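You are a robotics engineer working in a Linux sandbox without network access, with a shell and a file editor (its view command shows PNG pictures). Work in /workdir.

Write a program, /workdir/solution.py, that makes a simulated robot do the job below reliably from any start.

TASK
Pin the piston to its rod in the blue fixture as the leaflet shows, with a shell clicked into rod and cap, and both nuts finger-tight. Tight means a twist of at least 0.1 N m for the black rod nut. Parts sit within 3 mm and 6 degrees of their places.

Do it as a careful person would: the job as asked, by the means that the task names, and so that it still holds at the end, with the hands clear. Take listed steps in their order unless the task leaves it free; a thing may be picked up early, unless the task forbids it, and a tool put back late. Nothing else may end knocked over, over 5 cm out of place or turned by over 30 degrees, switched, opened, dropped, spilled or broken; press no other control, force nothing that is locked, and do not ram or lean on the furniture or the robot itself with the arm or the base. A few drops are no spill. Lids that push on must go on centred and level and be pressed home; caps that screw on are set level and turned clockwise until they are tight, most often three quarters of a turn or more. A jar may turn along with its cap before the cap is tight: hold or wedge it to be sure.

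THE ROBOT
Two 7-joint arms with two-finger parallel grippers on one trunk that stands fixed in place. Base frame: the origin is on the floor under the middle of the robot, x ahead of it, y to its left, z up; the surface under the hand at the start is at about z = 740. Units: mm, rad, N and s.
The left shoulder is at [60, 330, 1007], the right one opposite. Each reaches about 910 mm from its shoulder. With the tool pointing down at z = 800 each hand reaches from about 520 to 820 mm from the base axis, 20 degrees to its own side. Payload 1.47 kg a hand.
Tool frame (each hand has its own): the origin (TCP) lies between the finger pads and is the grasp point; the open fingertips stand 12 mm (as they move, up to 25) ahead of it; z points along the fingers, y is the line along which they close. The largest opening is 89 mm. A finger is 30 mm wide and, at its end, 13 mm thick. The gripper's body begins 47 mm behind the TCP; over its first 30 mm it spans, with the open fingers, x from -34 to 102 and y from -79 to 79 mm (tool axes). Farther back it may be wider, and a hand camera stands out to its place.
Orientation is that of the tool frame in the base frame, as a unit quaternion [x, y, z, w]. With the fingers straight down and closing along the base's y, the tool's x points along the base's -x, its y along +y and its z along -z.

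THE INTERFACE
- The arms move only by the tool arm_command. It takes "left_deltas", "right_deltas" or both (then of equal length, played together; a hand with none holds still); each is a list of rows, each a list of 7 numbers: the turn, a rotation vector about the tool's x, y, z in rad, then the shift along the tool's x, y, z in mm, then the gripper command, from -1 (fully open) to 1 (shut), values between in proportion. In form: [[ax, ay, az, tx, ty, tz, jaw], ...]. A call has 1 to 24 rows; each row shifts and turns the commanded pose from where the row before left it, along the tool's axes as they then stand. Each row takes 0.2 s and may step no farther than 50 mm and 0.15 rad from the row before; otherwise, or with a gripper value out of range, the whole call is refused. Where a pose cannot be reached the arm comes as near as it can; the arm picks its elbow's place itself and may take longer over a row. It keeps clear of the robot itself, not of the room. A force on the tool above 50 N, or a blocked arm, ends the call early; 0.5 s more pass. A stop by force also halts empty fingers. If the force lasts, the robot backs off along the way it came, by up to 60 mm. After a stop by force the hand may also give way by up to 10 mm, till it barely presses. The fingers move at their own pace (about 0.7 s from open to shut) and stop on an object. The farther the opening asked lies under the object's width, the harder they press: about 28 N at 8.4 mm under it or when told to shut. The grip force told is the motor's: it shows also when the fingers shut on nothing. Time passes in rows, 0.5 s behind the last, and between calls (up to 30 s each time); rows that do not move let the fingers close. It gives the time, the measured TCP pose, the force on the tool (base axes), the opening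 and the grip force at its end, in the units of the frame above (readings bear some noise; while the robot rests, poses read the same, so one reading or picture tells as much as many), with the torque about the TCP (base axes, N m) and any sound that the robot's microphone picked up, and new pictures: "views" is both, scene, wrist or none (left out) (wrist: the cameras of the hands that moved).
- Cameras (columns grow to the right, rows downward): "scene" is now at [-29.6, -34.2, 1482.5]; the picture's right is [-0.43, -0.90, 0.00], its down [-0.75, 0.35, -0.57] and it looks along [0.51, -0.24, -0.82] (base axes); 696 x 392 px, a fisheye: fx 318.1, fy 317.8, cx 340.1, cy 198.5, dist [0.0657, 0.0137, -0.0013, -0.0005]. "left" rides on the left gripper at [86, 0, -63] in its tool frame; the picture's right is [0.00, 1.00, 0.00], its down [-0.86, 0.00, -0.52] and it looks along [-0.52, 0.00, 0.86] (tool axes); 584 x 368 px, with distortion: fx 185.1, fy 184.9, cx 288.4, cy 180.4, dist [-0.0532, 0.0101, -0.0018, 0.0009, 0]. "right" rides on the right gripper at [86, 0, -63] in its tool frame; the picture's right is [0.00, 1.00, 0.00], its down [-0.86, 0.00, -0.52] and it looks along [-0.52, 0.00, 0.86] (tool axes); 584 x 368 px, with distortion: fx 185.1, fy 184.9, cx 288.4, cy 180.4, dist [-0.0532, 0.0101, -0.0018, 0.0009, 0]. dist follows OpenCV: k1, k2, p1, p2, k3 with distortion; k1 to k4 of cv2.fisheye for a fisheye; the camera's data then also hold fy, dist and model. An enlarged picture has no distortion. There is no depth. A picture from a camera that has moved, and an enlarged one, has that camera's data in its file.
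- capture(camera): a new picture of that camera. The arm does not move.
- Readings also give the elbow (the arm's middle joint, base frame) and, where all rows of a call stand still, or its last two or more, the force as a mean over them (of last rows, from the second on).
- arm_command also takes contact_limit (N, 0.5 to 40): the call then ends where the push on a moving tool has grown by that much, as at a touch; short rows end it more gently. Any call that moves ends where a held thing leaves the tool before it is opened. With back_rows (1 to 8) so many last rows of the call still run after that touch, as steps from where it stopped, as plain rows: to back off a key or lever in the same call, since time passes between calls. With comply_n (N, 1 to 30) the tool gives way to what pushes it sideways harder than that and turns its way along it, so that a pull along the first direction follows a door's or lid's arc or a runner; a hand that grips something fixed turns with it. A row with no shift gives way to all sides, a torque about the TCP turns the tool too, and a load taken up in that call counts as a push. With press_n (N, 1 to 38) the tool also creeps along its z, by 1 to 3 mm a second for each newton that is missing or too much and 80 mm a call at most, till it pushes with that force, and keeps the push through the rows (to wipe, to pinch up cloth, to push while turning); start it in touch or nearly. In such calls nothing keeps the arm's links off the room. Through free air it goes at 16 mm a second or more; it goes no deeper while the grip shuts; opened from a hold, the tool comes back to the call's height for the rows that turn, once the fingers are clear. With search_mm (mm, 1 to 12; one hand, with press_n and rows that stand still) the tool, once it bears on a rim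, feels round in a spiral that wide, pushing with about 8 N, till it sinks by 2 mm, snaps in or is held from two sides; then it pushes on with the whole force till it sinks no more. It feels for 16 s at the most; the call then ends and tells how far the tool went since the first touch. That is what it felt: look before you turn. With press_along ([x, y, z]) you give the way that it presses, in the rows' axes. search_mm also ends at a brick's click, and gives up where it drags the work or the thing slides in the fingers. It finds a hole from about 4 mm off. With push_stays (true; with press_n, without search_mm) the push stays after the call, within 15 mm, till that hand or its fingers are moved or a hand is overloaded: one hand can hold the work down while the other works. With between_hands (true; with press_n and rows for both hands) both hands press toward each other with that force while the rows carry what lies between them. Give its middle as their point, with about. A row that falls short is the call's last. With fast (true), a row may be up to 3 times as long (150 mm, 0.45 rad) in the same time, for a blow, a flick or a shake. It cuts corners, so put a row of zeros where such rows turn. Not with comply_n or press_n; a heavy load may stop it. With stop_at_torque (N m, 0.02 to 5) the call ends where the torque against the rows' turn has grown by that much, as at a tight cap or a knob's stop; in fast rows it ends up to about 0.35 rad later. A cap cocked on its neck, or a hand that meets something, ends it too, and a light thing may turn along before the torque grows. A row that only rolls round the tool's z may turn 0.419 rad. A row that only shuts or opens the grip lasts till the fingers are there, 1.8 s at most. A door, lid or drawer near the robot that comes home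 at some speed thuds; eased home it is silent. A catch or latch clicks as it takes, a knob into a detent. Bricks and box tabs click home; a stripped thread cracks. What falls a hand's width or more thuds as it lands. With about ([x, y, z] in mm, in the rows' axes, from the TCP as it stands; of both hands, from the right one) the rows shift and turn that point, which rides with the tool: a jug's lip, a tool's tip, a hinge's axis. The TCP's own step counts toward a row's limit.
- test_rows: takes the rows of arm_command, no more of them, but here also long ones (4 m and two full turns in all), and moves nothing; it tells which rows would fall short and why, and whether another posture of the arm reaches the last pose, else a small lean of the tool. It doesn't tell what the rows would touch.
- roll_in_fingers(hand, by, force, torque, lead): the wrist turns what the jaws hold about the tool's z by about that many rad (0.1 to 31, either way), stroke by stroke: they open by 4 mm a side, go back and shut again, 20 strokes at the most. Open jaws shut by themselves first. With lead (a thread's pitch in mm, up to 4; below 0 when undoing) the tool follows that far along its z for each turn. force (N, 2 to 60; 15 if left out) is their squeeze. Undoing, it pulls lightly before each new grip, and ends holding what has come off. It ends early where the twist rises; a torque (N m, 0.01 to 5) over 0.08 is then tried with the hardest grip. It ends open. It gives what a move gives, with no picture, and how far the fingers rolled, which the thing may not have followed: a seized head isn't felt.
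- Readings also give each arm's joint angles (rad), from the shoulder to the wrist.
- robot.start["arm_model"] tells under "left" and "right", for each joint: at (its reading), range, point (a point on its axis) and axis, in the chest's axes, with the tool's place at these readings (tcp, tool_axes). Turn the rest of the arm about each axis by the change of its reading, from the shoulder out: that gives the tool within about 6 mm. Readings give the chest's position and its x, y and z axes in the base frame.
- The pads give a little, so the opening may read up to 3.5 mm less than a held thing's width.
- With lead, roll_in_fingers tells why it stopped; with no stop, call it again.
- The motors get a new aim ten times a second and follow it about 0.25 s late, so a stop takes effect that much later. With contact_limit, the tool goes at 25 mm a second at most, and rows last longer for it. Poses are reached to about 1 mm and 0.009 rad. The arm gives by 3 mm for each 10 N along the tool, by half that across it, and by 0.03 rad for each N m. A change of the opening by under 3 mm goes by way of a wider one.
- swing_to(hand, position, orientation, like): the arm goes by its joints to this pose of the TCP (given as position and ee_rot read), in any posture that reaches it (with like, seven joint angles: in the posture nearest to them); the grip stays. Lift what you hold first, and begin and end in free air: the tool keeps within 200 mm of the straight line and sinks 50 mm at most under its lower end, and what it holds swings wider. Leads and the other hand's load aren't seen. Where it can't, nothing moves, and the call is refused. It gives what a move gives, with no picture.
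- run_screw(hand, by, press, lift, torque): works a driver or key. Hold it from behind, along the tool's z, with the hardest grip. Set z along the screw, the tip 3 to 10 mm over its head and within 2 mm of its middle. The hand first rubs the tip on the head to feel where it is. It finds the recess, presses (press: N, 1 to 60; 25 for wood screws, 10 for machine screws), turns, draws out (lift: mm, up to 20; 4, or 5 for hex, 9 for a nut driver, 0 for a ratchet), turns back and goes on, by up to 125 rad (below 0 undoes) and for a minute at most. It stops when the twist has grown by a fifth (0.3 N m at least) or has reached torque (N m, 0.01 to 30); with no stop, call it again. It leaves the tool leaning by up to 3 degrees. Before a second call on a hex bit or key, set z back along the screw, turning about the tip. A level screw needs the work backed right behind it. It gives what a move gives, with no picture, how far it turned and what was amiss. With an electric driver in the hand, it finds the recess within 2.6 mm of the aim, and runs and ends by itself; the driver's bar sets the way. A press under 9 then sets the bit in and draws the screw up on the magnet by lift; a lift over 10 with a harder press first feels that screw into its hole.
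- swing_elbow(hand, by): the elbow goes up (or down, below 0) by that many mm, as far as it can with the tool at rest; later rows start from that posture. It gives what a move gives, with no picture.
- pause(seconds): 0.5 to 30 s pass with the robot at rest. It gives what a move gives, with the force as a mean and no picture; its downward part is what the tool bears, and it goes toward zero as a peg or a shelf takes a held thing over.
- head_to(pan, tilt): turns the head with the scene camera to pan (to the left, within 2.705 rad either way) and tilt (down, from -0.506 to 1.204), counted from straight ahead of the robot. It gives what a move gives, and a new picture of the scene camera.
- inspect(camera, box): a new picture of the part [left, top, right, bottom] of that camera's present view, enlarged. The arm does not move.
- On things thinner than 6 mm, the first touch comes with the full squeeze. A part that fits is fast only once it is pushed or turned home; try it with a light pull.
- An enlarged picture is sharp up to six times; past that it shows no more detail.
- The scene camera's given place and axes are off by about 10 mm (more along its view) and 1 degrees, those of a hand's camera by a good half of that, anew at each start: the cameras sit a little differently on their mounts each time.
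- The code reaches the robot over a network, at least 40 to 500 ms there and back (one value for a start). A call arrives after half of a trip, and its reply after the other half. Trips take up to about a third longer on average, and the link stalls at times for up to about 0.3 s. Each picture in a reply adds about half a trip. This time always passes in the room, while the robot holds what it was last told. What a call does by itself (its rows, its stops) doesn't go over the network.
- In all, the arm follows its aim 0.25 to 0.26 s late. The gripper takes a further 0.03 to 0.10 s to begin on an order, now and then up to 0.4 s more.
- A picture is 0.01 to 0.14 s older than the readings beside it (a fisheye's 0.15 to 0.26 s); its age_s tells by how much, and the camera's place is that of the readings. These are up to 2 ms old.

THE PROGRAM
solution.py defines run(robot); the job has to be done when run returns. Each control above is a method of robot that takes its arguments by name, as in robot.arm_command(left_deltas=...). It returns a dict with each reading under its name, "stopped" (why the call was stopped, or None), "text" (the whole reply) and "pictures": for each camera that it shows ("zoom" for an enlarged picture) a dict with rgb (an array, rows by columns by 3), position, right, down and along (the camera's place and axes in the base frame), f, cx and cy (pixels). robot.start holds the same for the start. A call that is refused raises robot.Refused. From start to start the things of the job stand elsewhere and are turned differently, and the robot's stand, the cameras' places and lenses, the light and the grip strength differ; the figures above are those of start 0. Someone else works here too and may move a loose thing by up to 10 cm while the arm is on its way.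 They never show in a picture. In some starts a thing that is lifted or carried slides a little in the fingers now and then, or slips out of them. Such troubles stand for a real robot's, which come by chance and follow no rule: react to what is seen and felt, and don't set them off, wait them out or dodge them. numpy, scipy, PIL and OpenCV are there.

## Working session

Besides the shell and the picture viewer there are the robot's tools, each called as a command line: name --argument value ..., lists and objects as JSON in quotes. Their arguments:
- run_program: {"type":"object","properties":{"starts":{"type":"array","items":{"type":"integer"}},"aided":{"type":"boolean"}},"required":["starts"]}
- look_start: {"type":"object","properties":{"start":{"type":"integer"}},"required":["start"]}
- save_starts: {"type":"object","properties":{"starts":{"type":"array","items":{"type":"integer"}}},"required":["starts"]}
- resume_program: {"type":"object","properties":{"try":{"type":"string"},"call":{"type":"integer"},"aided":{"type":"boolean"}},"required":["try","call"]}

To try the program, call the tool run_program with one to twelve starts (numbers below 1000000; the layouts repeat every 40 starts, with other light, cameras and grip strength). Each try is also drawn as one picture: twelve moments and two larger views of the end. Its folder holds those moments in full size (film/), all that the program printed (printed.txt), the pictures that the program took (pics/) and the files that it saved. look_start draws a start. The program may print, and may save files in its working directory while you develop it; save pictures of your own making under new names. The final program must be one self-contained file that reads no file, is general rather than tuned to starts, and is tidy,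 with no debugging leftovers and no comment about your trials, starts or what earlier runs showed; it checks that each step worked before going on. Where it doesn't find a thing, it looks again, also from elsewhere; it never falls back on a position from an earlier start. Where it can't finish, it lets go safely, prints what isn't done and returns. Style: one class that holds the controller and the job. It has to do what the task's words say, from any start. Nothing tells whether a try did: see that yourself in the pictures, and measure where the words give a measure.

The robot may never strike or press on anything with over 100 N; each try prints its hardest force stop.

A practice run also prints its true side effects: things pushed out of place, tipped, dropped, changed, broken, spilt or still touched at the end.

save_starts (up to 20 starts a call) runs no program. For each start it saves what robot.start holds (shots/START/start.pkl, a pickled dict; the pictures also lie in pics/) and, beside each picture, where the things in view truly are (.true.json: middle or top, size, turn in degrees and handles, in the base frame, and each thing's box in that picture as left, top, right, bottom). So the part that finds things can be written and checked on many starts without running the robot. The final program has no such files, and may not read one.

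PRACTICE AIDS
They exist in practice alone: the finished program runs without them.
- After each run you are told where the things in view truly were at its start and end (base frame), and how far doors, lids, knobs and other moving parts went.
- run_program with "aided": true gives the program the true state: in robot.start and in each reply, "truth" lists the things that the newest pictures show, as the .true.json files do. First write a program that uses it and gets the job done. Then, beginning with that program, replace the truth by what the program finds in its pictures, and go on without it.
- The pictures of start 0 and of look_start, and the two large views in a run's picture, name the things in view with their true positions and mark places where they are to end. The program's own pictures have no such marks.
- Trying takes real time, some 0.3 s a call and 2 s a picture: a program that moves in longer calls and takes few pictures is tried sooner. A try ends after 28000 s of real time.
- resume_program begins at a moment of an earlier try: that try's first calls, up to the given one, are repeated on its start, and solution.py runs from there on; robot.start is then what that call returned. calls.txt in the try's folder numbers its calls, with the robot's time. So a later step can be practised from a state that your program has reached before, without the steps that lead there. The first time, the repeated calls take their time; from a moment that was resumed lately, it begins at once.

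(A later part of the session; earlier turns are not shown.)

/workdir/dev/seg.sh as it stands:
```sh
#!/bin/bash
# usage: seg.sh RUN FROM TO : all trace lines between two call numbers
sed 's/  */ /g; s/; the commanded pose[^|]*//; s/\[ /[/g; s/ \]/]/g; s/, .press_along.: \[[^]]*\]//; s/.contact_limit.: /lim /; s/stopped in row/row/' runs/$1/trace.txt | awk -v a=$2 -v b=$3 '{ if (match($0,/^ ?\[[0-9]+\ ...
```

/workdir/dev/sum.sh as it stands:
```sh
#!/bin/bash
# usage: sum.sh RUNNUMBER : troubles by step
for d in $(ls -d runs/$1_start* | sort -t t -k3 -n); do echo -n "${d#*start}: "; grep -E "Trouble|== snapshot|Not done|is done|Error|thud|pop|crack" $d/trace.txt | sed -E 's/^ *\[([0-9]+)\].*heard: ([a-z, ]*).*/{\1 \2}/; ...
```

```bash
cd /workdir && cat src/c_vision.py; bash dev/sum.sh 023
```

```text
# ---------------------------------------------------------------- pictures

def colour_channels(rgb):
    """Brightness, redness and yellowness, on scales that make differences independent of the exposure."""
    light = np.log(cv2.GaussianBlur(rgb.astype(np.float32), (0, 0), 0.8) + 20)
    return np.dstack([light.mean(2), 2 * (light[..., 0] - light[..., 1]), 2 * (light[..., 1] - light[..., 2])])


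def make_view(picture, correction, gap):
    """A picture of the hand's camera, with the corrected camera pose."""
    given = squared(picture['position'], [picture[axis] for axis in ('right', 'down', 'along')])
    return Record(rgb=picture['rgb'], channels=colour_channels(picture['rgb']), f=picture['f'],
                  centre=(picture['cx'], picture['cy']), bend=picture.get('dist'), given=given,
                  camera=given @ correction, tool=given @ inv(CAMERA), gap=round(gap, 1), ridges={})


def project(view, points):
    local = apply(inv(view.camera), points)
    flat = local[..., :2] / np.maximum(local[..., 2:], 1e-3)
    if view.bend is not None:
        square = np.minimum((flat ** 2).sum(-1, keepdims=True), 9)
        flat = flat * (1 + view.bend[0] * square + view.bend[1] * square ** 2)
    return flat * view.f + view.centre


def inside(view, pixels, border=4):
    return ((pixels > border) & (pixels < np.array(view.rgb.shape[1::-1]) - 1 - border)).all(-1)


def sample(image, pixels, how=cv2.INTER_LINEAR):
    pixels = pixels.astype(np.float32)
    return cv2.remap(image, pixels[..., 0], pixels[..., 1], how, borderMode=cv2.BORDER_REPLICATE)


def magnification(view, point):
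    """Pixels for each mm at that point."""
    return view.f / max(apply(inv(view.camera), point)[Z], 20)


def expected_edges(view, shape, pose, step, screens):
    """Where the shape's edges should show: their points, pixels and normals in the picture."""
    points, directions = outline(shape, pose, view.camera[:3, 3], step, screens)
    pixels = project(view, points)
    along = project(view, points + 0.1 * directions) - pixels
    normals = along[:, ::-1] * (-1, 1) / np.maximum(norm(along, axis=1), 1e-9)[:, None]
    keep = inside(view, pixels)
    return points[keep], pixels[keep], normals[keep]


def nearest_edges(view, pixels, normals, reach):
    """For each expected edge: how far along its normal the likeliest real one lies, and how strong that is."""
    steps = np.arange(-int(reach) - 3, int(reach) + 4)
    across = pixels[:, None] + steps[:, None] * normals[:, None]
    along = normals[:, None, ::-1] * (1.5, -1.5)
    profile = sum(sample(view.channels, across + side * along, cv2.INTER_CUBIC) for side in (-1, 0, 1)) / 3
    slope = norm(profile[:, 2:] - profile[:, :-2], axis=2) / 2
    before, here, after = slope[:, :-2], slope[:, 1:-1], slope[:, 2:]
    peak = (here >= before) & (here > after) & (here > 0.012)
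    place = np.where(peak, steps[2:-2] + 0.5 * (before - after) / np.minimum(before - 2 * here + after, -1e-9), 0)
    merit = peak * np.minimum(here, 0.1) ** 0.7 * np.exp(-2 * (place / reach) ** 2)
    best = np.arange(len(pixels)), merit.argmax(1)
    return place[best], here[best] * peak[best]


def ridge_maps(view, shrink):
    """Edge strength in twelve directions, in a picture shrunk by that factor."""
    if shrink not in view.ridges:
        small = cv2.GaussianBlur(view.channels, (0, 0), 0.5 * shrink)[::shrink, ::shrink]
        down, right = np.gradient(small, axis=(0, 1))
        slopes = np.array([norm(np.cos(a) * right + np.sin(a) * down, axis=2) for a in np.arange(12) * np.pi / 12])
        ridges = np.maximum(slopes - 1.5 * np.roll(slopes, 6, axis=0) - 0.01, 0)
        view.ridges[shrink] = (ridges / (ridges + 0.06)).astype(np.float32)
    return view.ridges[shrink]


def slide(view, shape, pose, reach, screens=(), plane=None):
    """Slides the shape (within the plane that has this normal) to where its edges fit best. Gives pose and merit."""
    middle = apply(pose, shape.points.mean(0))
    scale = magnification(view, middle)
    shrink = max(2, int(round(0.8 * scale)))
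    size = norm(np.ptp(shape.points, axis=0))
    _, pixels, normals = expected_edges(view, shape, pose, max(1.5, size / 30), screens)
    if len(pixels) < 12:
        return pose, 0.0
    ridges, span = ridge_maps(view, shrink), int(reach * scale / shrink) + 1
    columns, rows = np.round(pixels / shrink).astype(int).T
    directions = np.round(np.arctan2(normals[:, 1], normals[:, 0]) * 12 / np.pi).astype(int) % 12
    total = np.zeros((2 * span + 1, 2 * span + 1), np.float32)
    for direction, row, column in zip(directions, rows, columns):
        top, left = max(0, span - row), max(0, span - column)
        window = ridges[direction, row - span + top:row + span + 1, column - span + left:column + span + 1]
        total[top:top + window.shape[0], left:left + window.shape[1]] += window
    row, column = np.unravel_index(total.argmax(), total.shape)
    pixel = project(view, middle) + shrink * np.array([column - span, row - span])
    eye, ray = view.camera[:3, 3], view.camera[:3, :3] @ np.r_[(pixel - view.centre) / view.f, 1]
    plane = ray if plane is None else plane
    return frame(eye + ray * ((middle - eye) @ plane) / (ray @ plane) - middle) @ pose, total.max() / len(pixels)


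def fit(views, shape, pose, spread, screens=(), basis=None, reaches=(1.6, 0.9, 0.5, 0.4)):
    """Refines a pose on the edges in the views.

    spread tells how far (mm, degrees) the pose may be off along and about the axes of basis. The result holds the
    pose, the share of the expected edges that were found, how many there were, and the weight of the measurement.
    """
    middle = apply(pose, shape.points.mean(0))
    basis = frame(middle) if basis is None else basis
    prior = np.diag(1 / np.r_[spread[:3], np.radians(spread[3:])] ** 2)
    size = norm(np.ptp(shape.points, axis=0))
    step, credit = np.clip(size / 70, 0.5, 2), min(12 * size, 1500)
    total, result = np.zeros(6), Record(pose=pose, share=0.0, count=0, weight=np.zeros((6, 6)))
    for reach in reaches:
        slopes, misses, strengths, limits = [], [], [], []
        for view in views:
            points, pixels, normals = expected_edges(view, shape, result.pose, step, screens(view))
            if len(points) < 12:
                continue
            scale = magnification(view, middle)
            miss, strength = nearest_edges(view, pixels, normals, max(reach * scale, 2))
            local = apply(inv(view.camera), points)
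            push = np.c_[normals, -(normals * local[:, :2]).sum(1) / local[:, 2]] * view.f / local[:, 2:] / scale
            push = push @ view.camera[:3, :3].T @ basis[:3, :3]
            slopes.append(np.c_[push, np.cross(apply(inv(basis), points), push)])
            misses.append(miss / scale)
            strengths.append(strength)
            limits.append(np.full(len(miss), max(0.45, 1.3 / scale)))
        if not slopes:
            return result
        slopes, misses, strengths, limits = map(np.concatenate, (slopes, misses, strengths, limits))
        change = np.zeros(6)
        for _ in range(5):
            trust = np.minimum(strengths / 0.06, 1) / (1 + ((misses - slopes @ change) / (reach / 2.5)) ** 2)
            weighted = slopes.T * trust * credit / max(len(trust), 100)
            change = np.linalg.solve(weighted @ slopes + prior, weighted @ misses - prior @ total)
        total += change
        found = (strengths > 0.02) & (abs(misses - slopes @ change) < limits)
        result = Record(pose=basis @ twist(total) @ inv(basis) @ pose, share=found.mean(), count=len(found),
                        weight=weighted @ slopes)
    return result


def find_mat(view):
    """Where the fixture stands, judged by the red mat; None if no mat shows."""
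    cell, rim = 4, 8
    xs, ys = np.arange(100, 1000, cell), np.arange(-900, 300, cell)
    points = np.stack(np.broadcast_arrays(xs[:, None], ys, TABLE), -1)
    pixels = project(view, points)
    light, red, _ = np.moveaxis(sample(view.channels, pixels), -1, 0)
    votes = np.where(red > 0.4, 1, -1) * (inside(view, pixels) & (light > np.log(55)))
    mat = np.ones(((MAT[1] - MAT[0]) // cell, (MAT[3] - MAT[2]) // cell))
    pattern = np.pad(mat, rim, constant_values=-1).astype(np.float32)
    merit = cv2.matchTemplate(votes.astype(np.float32), pattern, cv2.TM_CCORR)
    i, j = np.unravel_index(merit.argmax(), merit.shape)
    return shift(xs[i + rim] - MAT[0], ys[j + rim] - MAT[2], TABLE) if merit.max() > 0.35 * mat.size else None


def solve_camera(sightings, fingers, bench):
    """The camera's true place on the hand and the fixture's pose, from fits of the fixture and the fingers.

    Each fit is a (view, result) pair whose weight refers to the axes of the thing that was fitted.
    """
    def whitener(result, noise):
        scatter = inv(result.weight + 1e-3 * np.eye(6)) + np.diag(np.repeat(noise, 3) ** 2)
        return inv(np.linalg.cholesky(scatter))

    def errors(values):
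        correction, fixture = twist(values[:6]), bench @ twist(values[6:])
        rows = [values / np.array([8, 8, 8, 0.015, 0.015, 0.015, 50, 50, 0.3, 1e-4, 1e-4, 0.05])]
        for pairs, noise in ((sightings, (0.3, 0.0007)), (fingers, (0.1, 0.002))):
            for view, result in pairs:
                seen = view.given @ correction @ inv(view.camera) @ result.pose
                rows.append(whitener(result, noise) @ untwist(inv(view.tool if pairs is fingers else fixture) @ seen))
        return np.concatenate(rows)

    bench = frame((*bench[:2, 3], TABLE)) @ turn(Z, np.degrees(untwist(bench)[5]))
    values = np.zeros(12)
    for _ in range(4):
        now = errors(values)
        slopes = np.array([errors(values + 1e-5 * unit) - now for unit in np.eye(12)]).T / 1e-5
        values -= np.linalg.lstsq(slopes, now, rcond=None)[0]
    return twist(values[:6]), bench @ twist(values[6:]), np.sqrt(np.mean(errors(values) ** 2))


def join_views(views):
    """One picture made of enlarged ones that were taken from the same place."""
    f = max(view.f for view in views)
    corners = np.concatenate([(np.array([(0, 0), view.rgb.shape[1::-1]]) - view.centre) * f / view.f for view in views])
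    centre, size = -corners.min(0), tuple(np.ptp(corners, axis=0).astype(int).tolist())
    total = 0
    for view in views:
        scale = f / view.f
        rows, columns = (np.minimum(np.arange(n), np.arange(n)[::-1]) + 1e-3 for n in view.rgb.shape[:2])
        weighted = np.dstack([view.rgb, np.ones(view.rgb.shape[:2])]) * np.minimum(rows[:, None], columns)[..., None]
        total = total + cv2.warpAffine(weighted, np.c_[scale * np.eye(2), centre - scale * np.array(view.centre)], size)
    rgb = (total[..., :3] / np.maximum(total[..., 3:], 1e-6)).astype(np.uint8)
    return Record(**{**vars(views[0]), 'rgb': rgb, 'channels': colour_channels(rgb), 'f': f, 'centre': centre,
                     'ridges': {}})


def silhouette(view, shape, pose, grow):
    """A window of the picture, the pixels in it that the shape covers, and these grown by so many pixels."""
    pixels = np.round(project(view, apply(pose, shape.points))).astype(np.int32)
    low = np.clip(pixels.min(0) - grow, 0, np.array(view.rgb.shape[1::-1]) - 1)
    high = np.clip(pixels.max(0) + grow + 1, low + 1, view.rgb.shape[1::-1])
    mask = np.zeros((high - low)[::-1], np.uint8)
    for corners in (pixels - low).astype(np.int32)[shape.faces]:
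        cv2.fillConvexPoly(mask, corners, 1)
    return np.s_[low[1]:high[1], low[0]:high[0]], mask > 0, cv2.dilate(mask, np.ones((2 * grow + 1,) * 2)) > 0


def blank_out(maps, view, shape, pose):
    window, _, grown = silhouette(view, shape, pose, 3)
    for marks in maps.values():
        marks[window] &= ~grown


def on_plane(view, pixels, level):
    """Where the rays through the pixels meet a level plane."""
    rays = np.insert((pixels - view.centre) / view.f, 2, 1, axis=-1) @ view.camera[:3, :3].T
    return view.camera[:3, 3] + rays * (level - view.camera[Z, 3]) / np.minimum(rays[..., 2:], -1e-3)


def colour_maps(view, bench):
    """Where steel and copper stand out against the table, and where they could."""
    pixels = np.dstack(np.indices(view.rgb.shape[:2])[::-1])
    x, y, _ = np.moveaxis(apply(inv(bench), on_plane(view, pixels, bench[Z, 3])), -1, 0)
    free = (view.rgb.any(-1) & (x > MAT[0] + 2) & (x < MAT[1] - 2) & (y > MAT[2] + 2)
            & (y < np.where(abs(x) < 43, 316, 276)))
    on_mat, beside = free & (y < MAT[3] - 2), free & (y > MAT[3] + 18)
    mat = np.median(view.channels[on_mat & (view.channels[..., 1] > 0.4)], 0)
    light, red, yellow = np.moveaxis(view.channels - mat, -1, 0)
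    dark = light < (np.median(light[beside]) if beside.any() else 0.4) - 0.25
    copper = free & (red > -0.4) & (yellow > 0.27)
    shown = on_mat | (free & dark) | copper
    steel = shown & (red < -0.35)
    return dict(steel=steel, copper=copper, both=steel | copper, shown=shown)


def judge(view, kind, pose, maps, screens):
    """Fits a part that stands on something level, and rates how well its edges and its colour are borne out."""
    result = fit([view], kind.shape, pose, (3, 3, 0.2, 0.2, 0.2, 6), lambda _: screens,
                 reaches=(*np.geomspace(max(3, kind.size / 30), 2, 3), 1.3, 1))
    window, body, grown = silhouette(view, kind.shape, result.pose, 6)
    colour, shown, rim = maps[kind.colour][window], maps['shown'][window], grown & ~body
    cover = (colour & body).sum() / max((shown & body).sum(), 0.5 * body.sum(), 1)
    result.merit = result.share * cover * (1 - (colour & rim).sum() / max(rim.sum(), 1))
    return result


def candidates(view, kind, maps, screens, level):
    """Likely poses of a part on the table, in any of the ways that it can rest."""
    size = kind.size * view.f / (view.camera[Z, 3] - level)
    near, around = (cv2.blur(maps[kind.colour].astype(np.float32), (int(share * size),) * 2) for share in (0.6, 1.4))
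    density = near - around
    for _ in range(kind.spots):
        row, column = np.unravel_index(density.argmax(), density.shape)
        if density[row, column] < 0.04:
            return
        cv2.circle(density, (int(column), int(row)), int(0.6 * size), 0, -1)
        for rank, rest in enumerate(kind.rests):
            middle = apply(rest, kind.middle)
            spot = on_plane(view, np.array([column, row]), level + middle[Z]) - (0, 0, middle[Z])
            tries = [slide(view, kind.shape, frame(spot) @ turn(Z, yaw) @ shift(*-middle[:2]) @ rest, 0.3 * kind.size,
                           screens, plane=np.eye(3)[Z]) for yaw in headings(kind, rest, min(15, 900 / kind.size))]
            for pose, _ in sorted(tries, key=lambda found: -found[1])[:2]:
                yield pose, rank
1:  |piston piston lies badly in the hand. @78 piston is not where it should be. @100 |rod |pin a swing was stopped (stopped (right hand): the arm was blocked (forearm on something outside); the commanded pose is now the measured one). @203 |push_pin |rod |cap |cap |nut nut does not go onto the left stud. @487 |nut |nut The job is done. 
2:  |piston |rod |pin |push_pin |rod |cap |cap |nut |nut |nut The job is done. 
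4:  |piston piston lies badly in the hand. @48 |rod |pin |push_pin |rod |cap |cap {312 thud } cap has slipped. @312 |nut |nut |nut The job is done. 
5:  |piston |rod |pin pin has slipped. @111 |push_pin |rod |cap |cap |nut |nut |nut The job is done. 
7:  |piston piston has slipped. @72 a move ended 64 mm short (stopped in row 6 (right hand): the arm was blocked; the commanded pose is now the measured one). @109 a move ended 92 mm short (stopped in row 2 (right hand): the arm was blocked; the commanded pose is now the measured one). @110 piston is not to be seen. @136 piston is not to be seen. @160 NOT DONE 
8:  |piston |rod |pin |push_pin |rod |cap |cap |nut no grip was found for the nut. @321 no grip was found for the nut. @327 no grip was found for the nut. @333 no grip was found for the nut. @339 no grip was found for the nut. @345 NOT DONE 
9: fixture cannot be measured. @21  |piston a move ended 58 mm short (stopped in row 11 (right hand): the force on the tool passed its limit at 50 N (the readings are from after the stop); the commanded pose is now the measured one). @80 a move ended 85 mm short (stopped in row 3 (right hand): the force on the tool passed its limit at 50 N (the readings are from after the stop); the commanded pose is now the measured one). @81 piston is not to be seen. @106 piston is not to be seen. @130 piston is not to be seen. @155 NOT DONE 
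15:  |piston a move ended 68 mm short (stopped in row 6 (right hand): the arm was blocked; the commanded pose is now the measured one). @64 a move ended 96 mm short (stopped in row 2 (right hand): the arm was blocked; the commanded pose is now the measured one). @65 piston is not to be seen. @91 piston is not to be seen. @115 piston is not to be seen. @139 NOT DONE 
16: fixture cannot be measured. @19  |piston piston lies badly in the hand. @74 piston lies badly in the hand. @134 piston lies badly in the hand. @162 piston lies badly in the hand. @190 piston lies badly in the hand. @217 NOT DONE 
19:  |piston piston is not where it should be. @60 |rod rod lies badly in the hand. @120 {134 thud} |pin |push_pin |rod |cap |cap |nut |nut |nut The job is done. 
21:  |piston {47 thud } piston has slipped. @47 |rod |pin |push_pin |rod |cap |cap |nut |nut |nut The job is done. 
24: fixture cannot be measured. @19  |piston a swing was stopped (stopped (right hand): the arm was blocked (forearm on something outside); the commanded pose is now the measured one). @85 a move ended 124 mm short (stopped in row 2 (right hand): the arm was blocked (forearm on something outside); the commanded pose is now the measured one). @86 |rod |pin |push_pin |rod |cap |cap |nut nut does not go onto the left stud. @426 nut has slipped. @428 nut does not go onto the left stud. @476 nut does not go onto the left stud. @530 nut does not go onto the left stud. @583 NOT DONE 
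```

```bash
cd /workdir && W=260 bash dev/seg.sh 023_start24 76 88; echo; W=260 bash dev/seg.sh 023_start1 195 205; cat dev/lib.py | head -60
```

```text
 [76] t164 swing n0 at [-131.38 30.21 349.37] F[0.3 0.2 0.7] M[-0.01 -0.03 0.] gap 87.2 dq 0.01 q [-0.29 -0.65 0.42 2.29 0.24 1.2 0.02] 
 [77] t165 arm_c n1 at [-130.98 29.91 349.27] F[1.2 0.5 -0.4] M[0.01 -0.01 -0.01] gap 87.2 
>> survey piston[25. -140. 25.] rod[-54. 196. 10.] cap[-180. 71. 14.] pin[-140. -100. 28.] shell[-128. -47. 11.] shell[-233. 220. 11.] nut[-99. 60. 5.] nut[74. 135. 5.]
>> plan piston cost 13.1 skirts t70a-30U -> t70a0U 2.8s
 [82] t171 arm_c n1 at [-130.98 29.9 349.25] F[0.2 -1.3 -0.5] M[-0.02 0.03 0.02] gap 87.2 
 [83] t177 arm_c n3 at [-153.75 4.96 442.25] F[0.2 0. -0.5] M[0. 0.04 0.] gap 87.2 
 [84] t179 swing n0 at [20.87 -99.12 458.55] F[-0.1 1. 0.] M[0.02 0.02 0.04] gap 87.2 dq 0.02 q [-1.04 -0.78 0.9 2.42 0.12 0.1 0.5] 
 [85] t183 swing n0 at [-42.96 -183.35 378.84] F[-4.6 3.7 0.9] M[-0.14 -0.03 0.] gap 87.7 dq 2.40 q [0.19 -0.62 -0.29 2.69 -2.31 0.77 2.31] the right forearm leant on something, up to 112 N | hardest press of base, trunk or arm so far: 110 N | stops so far: 1 
Trouble: a swing was stopped (stopped (right hand): the arm was blocked (forearm on something outside)
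== snapshot trouble85 call 85
 [86] t186 arm_c n4 at [-47.05 -178.33 393.65] F[0.6 0.8 0.2] M[0.01 -0.01 -0.02] gap 87.3 the right forearm leant on something, up to 60 N | hardest press of base, trunk or arm so far: 110 N | stops so far: 2 | row 2 : the arm was blocked (forearm on somethin
Trouble: a move ended 124 mm short (row 2 (right hand): the arm was blocked (forearm on something outside)
== snapshot trouble86 call 86
 [87] t188 arm_c n3 at [-48.08 -154.33 426.15] F[-0.3 0. -0.1] M[-0.01 0.03 -0.01] gap 87.3 hardest press of base, trunk or arm so far: 110 N | stops so far: 2
 [88] t190 swing n0 at [-130.98 30.8 348.95] F[-0.8 0.1 0.2] M[0.03 0.01 0.] gap 87.3 dq 0.01 q [-0.29 -0.64 0.42 2.28 0.24 1.21 0.03] hardest press of base, trunk or arm so far: 110 N | stops so far: 2

 [195] t319 arm_c n2 at [-89.81 -100.04 83.58] F[0.7 -0.4 -1.2] M[-0.01 0.03 0.01] gap 29.0 
 [196] t319 arm_c n1 at [-90.91 -99.64 82.28] F[-1.8 -0.4 -0.6] M[0. 0.01 0.02] gap 29.0 
 glide err [-0.52 0.18 0.86 0.21 -0.2 0.1]
 [197] t321 arm_c n7 {lim 5} at [-101.61 -99.03 50.59] F[0.3 -0.1 -0.8] M[-0.01 -0.02 0.] gap 29.0 
 [198] t322 arm_c n2 {lim 5} at [-101.81 -99.73 48.69] F[-0.1 -0.3 0.6] M[0. -0.01 -0.03] gap 29.0 
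 [199] t323 arm_c n1 at [-101.81 -99.73 48.69] F[-0.6 0.3 -0.1] M[-0.01 -0.03 -0.01] gap 17.4 
 [200] t325 arm_c n3 at [-104.11 -100.33 87.49] F[0.1 0.2 -0.5] M[0.01 0.01 0.02] gap 17.4 
>> hand pin share 0.98 n265 change [0.21 0.08 0.51 -0.16 -0.06 -0.78] at [-141.6 -100.78 65.78 -0.46 0.39 -179.29] [([-141.9, -99.8, 67.1], -89.0, 90)]
 [202] t329 arm_c n3 at [-117.6 -84.43 144.59] F[1. 0.9 -0.7] M[0. 0. -0.04] gap 17.4 
 [203] t332 swing n0 at [-171. -71.5 132.59] F[0.5 -0.3 -0.9] M[0.05 0. 0.] gap 17.4 dq 0.65 q [0.52 -0.29 -0.39 2.59 -0.45 1.01 0.55] the right forearm leant on something, up to 52 N | hardest press of base, trunk or arm so far: 51 N | stops so far: 1 | stopp
Trouble: a swing was stopped (stopped (right hand): the arm was blocked (forearm on something outside)
== snapshot trouble203 call 203
 [204] t333 arm_c n1 at [-170.9 -71.4 132.79] F[0.4 0.4 -0.7] M[0.02 -0.02 -0.01] gap 17.4 hardest press of base, trunk or arm so far: 51 N | stops so far: 1
>> hand pin share 0.97 n264 change [0.1 -0.27 -0.24 -0.02 0.14 -0.14] at [-201.49 -77.06 103.24 -22.95 27.17 173.04] [([-201.9, -76.8, 104.1], -96.0, 105)]
import sys,glob,pickle,json,time
open('/tmp/src_all.py','w').write(''.join(open(f).read() for f in sorted(glob.glob('/workdir/src/[a-z]_*.py')))); exec(compile(open('/tmp/src_all.py').read(),'/tmp/src_all.py','exec'))
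np.set_printoptions(precision=2,suppress=True,linewidth=190)
def truth0(s):
    T={}
    for c in ['left','right','scene']:
        for t in json.load(open(f'/workdir/shots/{s%40}/pics/000_{c}.true.json'))['things']: T[(t['name'],tuple(t['centre']))]=t
    return list(T.values())
def bench0(s):
    p=[t for t in truth0(s) if t['name']=='piston pin'][0]['centre']; return shift(p[0]+140,p[1]+100.5,TABLE)
def start0(s): return pickle.load(open(f'/workdir/shots/{s}/start.pkl','rb'))
def draw(v,items,scale=1,step=1.0,gain=1,im=None,screens=()):
    if im is None: im=cv2.resize(np.clip(v.rgb*float(gain),0,255).astype(np.uint8),None,fx=scale,fy=scale,interpolation=cv2.INTER_CUBIC)
    for k,(sh,T) in enumerate(items):
        P,u,n=expected_edges(v,sh,T,step,list(screens)+[o for j,o in enumerate(items) if j!=k])
        for x in np.round((u+.5)*scale-.5).astype(int): im[x[1],x[0]]=(0,255,0)
    return im
def save(ims,out,cols,scale=1):
    h=max(m.shape[0] for m in ims);w=max(m.shape[1] for m in ims)
    W=np.zeros((h*((len(ims)+cols-1)//cols),w*cols,3),np.uint8)
    for i,m in enumerate(ims): W[i//cols*h:i//cols*h+m.shape[0],i%cols*w:i%cols*w+m.shape[1]]=m
    if scale!=1: W=cv2.resize(W,None,fx=scale,fy=scale,interpolation=cv2.INTER_AREA)
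    cv2.imwrite(out,W[...,::-1])
def deg6(T): w=untwist(T); return np.r_[w[:3],np.degrees(w[3:])]
def load_run(d):
    """views of a run, in order, with .log entry"""
    L=pickle.load(open(d+'/log.pkl','rb')); files=sorted(f for f in glob.glob(d+'/pics/*.png') if not f.split('/')[-1].startswith('000'))
    assert len(files)==len(L),(len(files),len(L))
    out=[]
    for f,l in zip(files,L):
        v=make_view(dict(l['pic'],rgb=cv2.imread(f)[...,::-1].copy()),l['correction'],l['gap']); v.log=l; v.tag=l['tag']; v.file=f; out.append(v)
    return out
KINDS=None
def kinds():
    global KINDS
    if KINDS is None: KINDS=dict(piston=piston_kind(), rod=rod_kind(), pin=pin_kind(), cap=cap_kind(), shell=shell_kind(), nut=nut_kind())
    return KINDS
NAMES={'piston':'piston','connecting rod':'rod','piston pin':'pin','rod cap':'cap','bearing shell':'shell','black rod nut':'nut'}
def true_parts(things):
    out=[]
    for t in things:
        if t['name'] not in NAMES: continue
        n=NAMES[t['name']]; k=kinds()[n]; c=np.array(t['centre'])
        if n=='pin': T=frame(c)
        elif n=='rod':
            T=turn(Z,t['yaw']+90)@k.rests[0]; T=shift(*(c-apply(T,k.middle))[:2],TABLE)@T
        else: T=shift(c[0],c[1],TABLE)@turn(Z,t['yaw']+90)@k.rests[0]
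        out.append((n,T))
    return out
```

```bash
cd /workdir && grep -E "^ *(84|85)\b" runs/023_start24/calls.txt | cut -c1-600; grep -E "^ *(202|203)\b" runs/023_start1/calls.txt | cut -c1-600; ls runs/023_start24 runs/023_start24/film; grep -h "swing" runs/02[0-3]_start*/trace.txt | grep -oE "dq [0-9.]+" | awk '{b=$2<0.03?"<.03":$2<0.1?"<.1":$2<0.2?"<.2":$2<0.5?"<.5":">=.5"; c[b]++} END{for(k in c)print k,c[k]}'; grep -c REFUSED runs/023_start*/trace.txt
```

```text
84 179.1 s swing_to
85 183.2 s swing_to
202 329.3 s arm_command
203 331.8 s swing_to
runs/023_start24:
calls.txt
film
film.png
log.pkl
pics
printed.txt
solution.py
state_lambda5.pkl
state_line_cap4.pkl
state_line_rod3.pkl
state_make_room0.pkl
state_push_pin3.pkl
state_seat_cap4.pkl
state_seat_pin2.pkl
state_seat_piston0.pkl
state_seat_rod1.pkl
state_trouble19.pkl
state_trouble426.pkl
state_trouble428.pkl
state_trouble476.pkl
state_trouble530.pkl
state_trouble583.pkl
state_trouble85.pkl
state_trouble86.pkl
trace.txt

runs/023_start24/film:
00_0s.png
01_28s.png
02_67s.png
03_126s.png
04_183s.png
05_239s.png
06_334s.png
07_419s.png
08_577s.png
09_711s.png
10_936s.png
11_1022s.png
>=.5 9
<.1 411
<.2 97
<.03 351
<.5 38
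runs/023_start1/trace.txt:1
runs/023_start15/trace.txt:3
runs/023_start16/trace.txt:4
runs/023_start19/trace.txt:5
runs/023_start2/trace.txt:1
runs/023_start21/trace.txt:2
runs/023_start24/trace.txt:8
runs/023_start4/trace.txt:8
runs/023_start5/trace.txt:6
runs/023_start7/trace.txt:0
runs/023_start8/trace.txt:4
runs/023_start9/trace.txt:0
```

```bash
cd /workdir && grep -H "swing" runs/02[0-3]_start*/trace.txt | grep -E "dq (0\.[3-9]|[1-9])" | sed 's/  */ /g' | cut -c1-230; echo; grep -h REFUSED runs/023_start*/trace.txt | sed 's/  */ /g' | cut -c1-420 | head -20
```

```text
runs/020_start0/trace.txt: [11] t24 swing n0 at [ 3.06 4.83 236.83] F[ 0.9 -0.2 0.1] M[ 0.04 0.03 -0.01] gap 88.8 dq 0.56 q [-0.17 -0.02 0.21 2.08 0.28 0.95 -1.16] 
runs/020_start13/trace.txt: [11] t24 swing n0 at [ 2.51 4.92 236.16] F[-0.1 0.5 0. ] M[-0.02 0.01 0.04] gap 88.5 dq 0.45 q [-0.29 -0.02 0.33 2.08 0.28 0.96 -1.15] 
runs/020_start36/trace.txt: [61] t98 swing n0 at [-88.79 200.66 292.77] F[ 0.1 1.1 -2.6] M[-0.02 -0.02 -0.03] gap 71.7 dq 0.35 q [ 0.53 0.04 -0.1 2.14 -0.26 0.24 -2.34] 
runs/023_start1/trace.txt: [10] t21 swing n0 at [ -4.64 5.37 232.2 ] F[-0.2 0.8 0. ] M[ 0.02 -0.01 -0.02] gap 88.5 dq 0.33 q [0.02 0.04 0.1 1.98 0.02 1.09 0.36] 
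runs/023_start1/trace.txt: [11] t24 swing n0 at [ 2.56 4.58 237.1 ] F[-0.2 0.2 -0.4] M[-0.01 0. 0.04] gap 88.5 dq 0.71 q [-0.03 -0.02 0.07 2.08 0.28 0.96 -1.15] 
runs/023_start1/trace.txt: [203] t332 swing n0 at [-171. -71.5 132.59] F[ 0.5 -0.3 -0.9] M[0.05 0. 0. ] gap 17.4 dq 0.65 q [ 0.52 -0.29 -0.39 2.59 -0.45 1.01 0.55] the right forearm leant on something, up to 52 N | hardest press o
runs/023_start1/trace.txt: [233] t370 swing n0 at [-48.34 138.15 128.01] F[-0.1 -1. -0.9] M[0.02 0.03 0. ] gap 17.7 dq 0.46 q [ 0.82 0.02 -0.4 2.47 -1.84 0.29 -0.24] hardest press of base, trunk or arm so far: 51 N | stops so far:
runs/023_start16/trace.txt: [9] t22 swing n0 at [ -4.24 6.27 232.38] F[0.9 0.5 0.6] M[0.03 0.01 0.01] gap 88.7 dq 0.34 q [0.06 0.04 0.07 1.99 0.02 1.08 0.36] 
runs/023_start16/trace.txt: [27] t56 swing n0 at [ -4.84 6.42 232.75] F[-0.2 0.5 -0.6] M[ 0.02 -0.04 -0.03] gap 88.7 dq 0.34 q [0.06 0.04 0.06 1.98 0.02 1.09 0.35] 
runs/023_start16/trace.txt: [28] t59 swing n0 at [ 2.36 4.72 236.75] F[ 0.7 -0.5 0.1] M[ 0. 0. -0.01] gap 88.7 dq 0.74 q [ 0.01 -0.02 0.03 2.08 0.27 0.95 -1.15] 
runs/023_start2/trace.txt: [247] t418 swing n0 at [-164.96 68.4 82.65] F[ 0.2 -0.2 -3. ] M[ 0.06 -0.03 0. ] gap 80.2 dq 0.34 q [ 0.14 -0.02 0.27 2.58 -0.85 0.71 -0.99] 
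runs/023_start21/trace.txt: [12] t24 swing n0 at [ 2.41 5.04 236.64] F[-0.1 0. -0.2] M[0.03 0.02 0. ] gap 88.4 dq 0.63 q [-0.1 -0.02 0.15 2.08 0.27 0.95 -1.15] 
runs/023_start21/trace.txt: [314] t464 swing n0 at [-131.82 -2.96 138.41] F[ 0. -0.5 0.1] M[0.04 0.01 0.01] gap 88.5 dq 0.30 q [ 0.55 0. -0.64 2.33 0.45 1.18 0.7 ] 
runs/023_start24/trace.txt: [10] t24 swing n0 at [ 3.18 4.78 236.79] F[0.4 0.1 1.1] M[-0.02 -0.01 -0.03] gap 88.6 dq 0.59 q [-0.15 -0.01 0.19 2.08 0.28 0.95 -1.15] 
runs/023_start24/trace.txt: [27] t55 swing n0 at [ -3.58 6.08 232.46] F[0.1 0. 0. ] M[-0.01 0. 0.02] gap 88.6 dq 0.33 q [0.02 0.04 0.1 1.98 0.02 1.09 0.36] 
runs/023_start24/trace.txt: [28] t58 swing n0 at [ 2.52 5.17 237.06] F[0.1 0.7 0.2] M[ 0.01 -0.01 -0.01] gap 88.6 dq 0.71 q [-0.03 -0.02 0.07 2.08 0.27 0.95 -1.14] 
runs/023_start24/trace.txt: [64] t142 swing n0 at [ 31.2 -123.97 271.86] F[-0.4 -0.4 -1.8] M[-0.02 0.05 -0.02] gap 71.5 dq 0.30 q [-0.25 -0.02 0.47 2.31 1.59 -0.46 -0.27] 
runs/023_start24/trace.txt: [65] t143 swing n0 at [ 73.57 -98.68 289.66] F[ 0. 0. -2.1] M[-0.02 0.05 0.02] gap 71.5 dq 0.45 q [-0.13 -0.03 0.29 2.32 1.2 -0.25 -0.07] 
runs/023_start24/trace.txt: [66] t146 swing n0 at [ 86.34 -70.92 283.96] F[-0.4 0.2 -1.6] M[-0.02 0.03 -0.03] gap 71.5 dq 0.31 q [-0.2 -0.04 0.29 2.31 0.9 -0.05 0.05] 
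runs/023_start24/trace.txt: [85] t183 swing n0 at [ -42.96 -183.35 378.84] F[-4.6 3.7 0.9] M[-0.14 -0.03 0. ] gap 87.7 dq 2.40 q [ 0.19 -0.62 -0.29 2.69 -2.31 0.77 2.31] the right forearm leant on something, up to 112 N | hardest 
runs/023_start24/trace.txt: [135] t264 swing n0 at [-76.97 24.48 115.91] F[ 0.7 -1.1 -2.6] M[-0.02 -0.01 0.04] gap 71.8 dq 0.33 q [ 0.89 -0.02 -0.39 2.84 0.83 -0.44 -0.38] hardest press of base, trunk or arm so far: 110 N | stops 
runs/023_start4/trace.txt: [11] t24 swing n0 at [ -4.65 6. 232.37] F[-0.2 -0.4 0.8] M[ 0. -0.02 -0.02] gap 88.8 dq 0.36 q [0.09 0.04 0.03 1.98 0.03 1.09 0.35] 
runs/023_start4/trace.txt: [12] t27 swing n0 at [ 3.05 5. 236.37] F[ 0. -0.7 -0.6] M[-0.01 -0.02 0.04] gap 88.8 dq 0.77 q [ 0.04 -0.01 0. 2.07 0.27 0.96 -1.15] 
runs/023_start5/trace.txt: [12] t25 swing n0 at [ 3.13 4.84 236.4 ] F[0.4 0.5 1. ] M[ 0. 0. -0.02] gap 88.9 dq 0.46 q [-0.27 -0.02 0.31 2.08 0.28 0.95 -1.15] 
runs/023_start5/trace.txt: [282] t468 swing n0 at [-133.45 -5.76 128.46] F[-0.3 -0.3 -0.8] M[-0.04 -0.04 -0.02] gap 89.0 dq 0.38 q [ 0.47 0.02 -0.56 2.34 0.47 1.16 0.68] 
runs/023_start5/trace.txt: [357] t708 swing n0 at [-17.29 -90.47 215.97] F[ 0. 0. -0.6] M[-0.02 -0.01 0. ] gap 23.7 dq 0.36 q [ 0.41 0.03 -0.48 2.04 0.02 1.08 0.73] 

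 REFUSED swing_to it found no way there; nothing moved {'position': [414.739, -271.622, 829.342], 'like': [1.461, 0.182, -1.39, 2.407, -2.746, -0.38, -0.24], 'orientation': [-0.001, 0.985, 0.0, 0.171]} from [ 0.82 0.02 -0.4 2.47 -1.84 0.29 -0.24] [ 501.5 -133.2 868.2]
 REFUSED swing_to it found no way there; nothing moved {'position': [572.85, -445.019, 920.715], 'like': [0.138, 0.023, -0.355, 2.597, 0.011, -0.266, -0.546], 'orientation': [0.911, 0.148, 0.355, 0.146]} from [ 0.17 -0.26 -0.05 2.59 0.58 0.36 0.75] [ 508.8 -266. 933.4]
 REFUSED swing_to it found no way there; nothing moved {'position': [572.85, -445.019, 920.715], 'like': [0.138, 0.023, -0.355, 2.597, 0.011, -0.266, -0.546], 'orientation': [0.911, 0.148, 0.355, 0.146]} from [ 0.14 -0.12 -0.19 2.59 0.3 0.05 0.1 ] [ 550.7 -370.6 920.9]
 REFUSED swing_to it found no way there; nothing moved {'position': [564.954, -494.658, 920.024], 'like': [0.098, 0.303, -0.649, 2.6, -0.556, -0.891, -1.845], 'orientation': [0.444, 0.735, 0.199, 0.472]} from [ 0.1 0.03 -0.31 2.6 0.04 -0.27 -0.57] [ 572.6 -445.4 919.7]
 REFUSED swing_to it found no way there; nothing moved {'position': [535.558, -129.318, 955.577], 'like': [0.429, -0.024, 0.224, 2.372, 1.615, -0.225, 0.649], 'orientation': [-0.605, 0.692, -0.148, 0.365]} from [ 0.44 0.05 0.57 2.19 2.63 -1.02 1.3 ] [ 323.6 -139.5 934.4]
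 REFUSED swing_to it found no way there; nothing moved {'position': [535.558, -129.318, 955.577], 'like': [0.429, -0.024, 0.224, 2.372, 1.615, -0.225, 0.649], 'orientation': [-0.605, 0.692, -0.148, 0.365]} from [ 0.35 0.01 0.48 2.28 2.12 -0.62 0.98] [ 466.9 -144.5 946.3]
 REFUSED swing_to it found no way there; nothing moved {'position': [441.82, -171.122, 858.02], 'like': [0.421, -0.101, -0.129, 2.56, 0.606, 0.572, -0.009], 'orientation': [0.977, -0.096, 0.025, -0.187]} from [ 0.26 -0.02 0.39 2.38 1.6 -0.22 0.66] [ 536. -130.2 955.4]
 REFUSED swing_to it found no way there; nothing moved {'position': [522.83, -126.794, 920.811], 'like': [0.342, -0.062, 0.129, 2.467, 1.104, 0.175, 0.327], 'orientation': [0.851, -0.41, 0.131, -0.302]} from [ 0.26 -0.02 0.39 2.38 1.6 -0.22 0.66] [ 536. -130.2 955.4]
 REFUSED swing_to it found no way there; nothing moved {'position': [498.864, -364.444, 967.916], 'like': [-1.768, -0.668, 2.225, 2.794, -2.141, 1.695, 2.518], 'orientation': [0.484, 0.174, 0.671, 0.535]} from [-1.58 -1.55 1.76 2.63 -2.93 1.09 1.44] [ 590.1 -374.7 945.1]
 REFUSED swing_to it found no way there; nothing moved {'position': [524.421, -227.955, 965.315], 'like': [-0.531, 0.049, 1.2, 2.361, -1.41, 1.263, 1.796], 'orientation': [0.82, -0.107, 0.443, 0.347]} from [-1.77 -0.67 2.23 2.79 -2.14 1.69 2.51] [ 499.2 -364.8 967.6]
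 REFUSED swing_to it found no way there; nothing moved {'position': [440.544, -497.35, 911.376], 'like': [0.321, -0.082, -0.28, 2.559, 1.807, -0.53, -1.847], 'orientation': [0.938, -0.048, 0.255, 0.23]} from [ 0.16 -0.01 -0.46 2.59 2.2 0.24 -2.44] [ 466. -465.3 829.9]
 REFUSED swing_to it found no way there; nothing moved {'position': [521.598, -372.117, 826.899], 'like': [0.207, 0.273, -0.439, 2.773, -0.37, -0.703, 0.214], 'orientation': [0.924, 0.001, 0.382, -0.001]} from [ 0.28 -0.08 -0.23 2.55 1.81 -0.53 -1.85] [ 440.6 -496.9 911.8]
 REFUSED swing_to it found no way there; nothing moved {'position': [609.227, -372.202, 1016.883], 'like': [0.757, 0.117, -0.983, 2.596, -0.351, -0.8, 0.265], 'orientation': [0.816, 0.004, 0.578, -0.001]} from [-0.01 0.04 0.03 2.47 0.46 0.68 1.23] [ 462. -278.6 823.3]
 REFUSED swing_to it found no way there; nothing moved {'position': [477.229, -334.01, 829.994], 'like': [0.762, 0.31, -0.982, 2.238, -2.413, -0.48, -0.787], 'orientation': [-0.01, 0.985, 0.001, 0.172]} from [ 0.42 -0.4 -0.25 2.8 -1.76 0.36 -0.86] [ 450.7 -263.4 901. ]
 REFUSED swing_to it found no way there; nothing moved {'position': [659.406, -200.79, 992.966], 'like': [1.225, 0.22, -1.065, 2.112, -1.291, 0.188, 1.45], 'orientation': [0.891, 0.006, 0.443, 0.096]} from [ 1.34 0.39 -1.12 2.26 -2.63 -0.78 1.25] [ 350.1 -202.5 825.1]
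 REFUSED swing_to it found no way there; nothing moved {'position': [659.406, -200.79, 992.966], 'like': [1.225, 0.22, -1.065, 2.112, -1.291, 0.188, 1.45], 'orientation': [0.891, 0.006, 0.443, 0.096]} from [ 1.26 0.3 -1.07 2.18 -1.97 -0.3 1.35] [ 540.8 -119.3 890.6]
 REFUSED swing_to it found no way there; nothing moved {'position': [624.507, -369.507, 1030.283], 'like': [0.321, -0.031, -0.162, 2.316, 1.196, -0.266, -0.069], 'orientation': [0.757, -0.456, 0.43, -0.185]} from [-0.18 0.01 0.59 2.27 2.79 -1.07 -0.88] [ 325.3 -309.1 922.8]
 REFUSED swing_to it found no way there; nothing moved {'position': [624.507, -369.507, 1030.283], 'like': [0.321, -0.031, -0.162, 2.316, 1.196, -0.266, -0.069], 'orientation': [0.757, -0.456, 0.43, -0.185]} from [-0.22 -0.02 0.5 2.29 2. -0.66 -0.48] [ 511.8 -399.8 975.3]
 REFUSED swing_to it found no way there; nothing moved {'position': [545.392, -393.429, 913.354], 'like': [0.828, -0.068, -0.923, 2.361, -0.396, 0.534, 0.735], 'orientation': [0.951, -0.256, 0.166, 0.047]} from [-0.13 -0.03 0.29 2.32 1.2 -0.25 -0.07] [ 623.9 -369.7 1029.8]
 REFUSED swing_to it found no way there; nothing moved {'position': [623.742, -328.427, 994.501], 'like': [0.347, -0.05, -0.317, 2.339, 0.404, 0.141, 0.331], 'orientation': [0.881, -0.314, 0.315, -0.162]} from [-0.13 -0.03 0.29 2.32 1.2 -0.25 -0.07] [ 623.9 -369.7 1029.8]
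```

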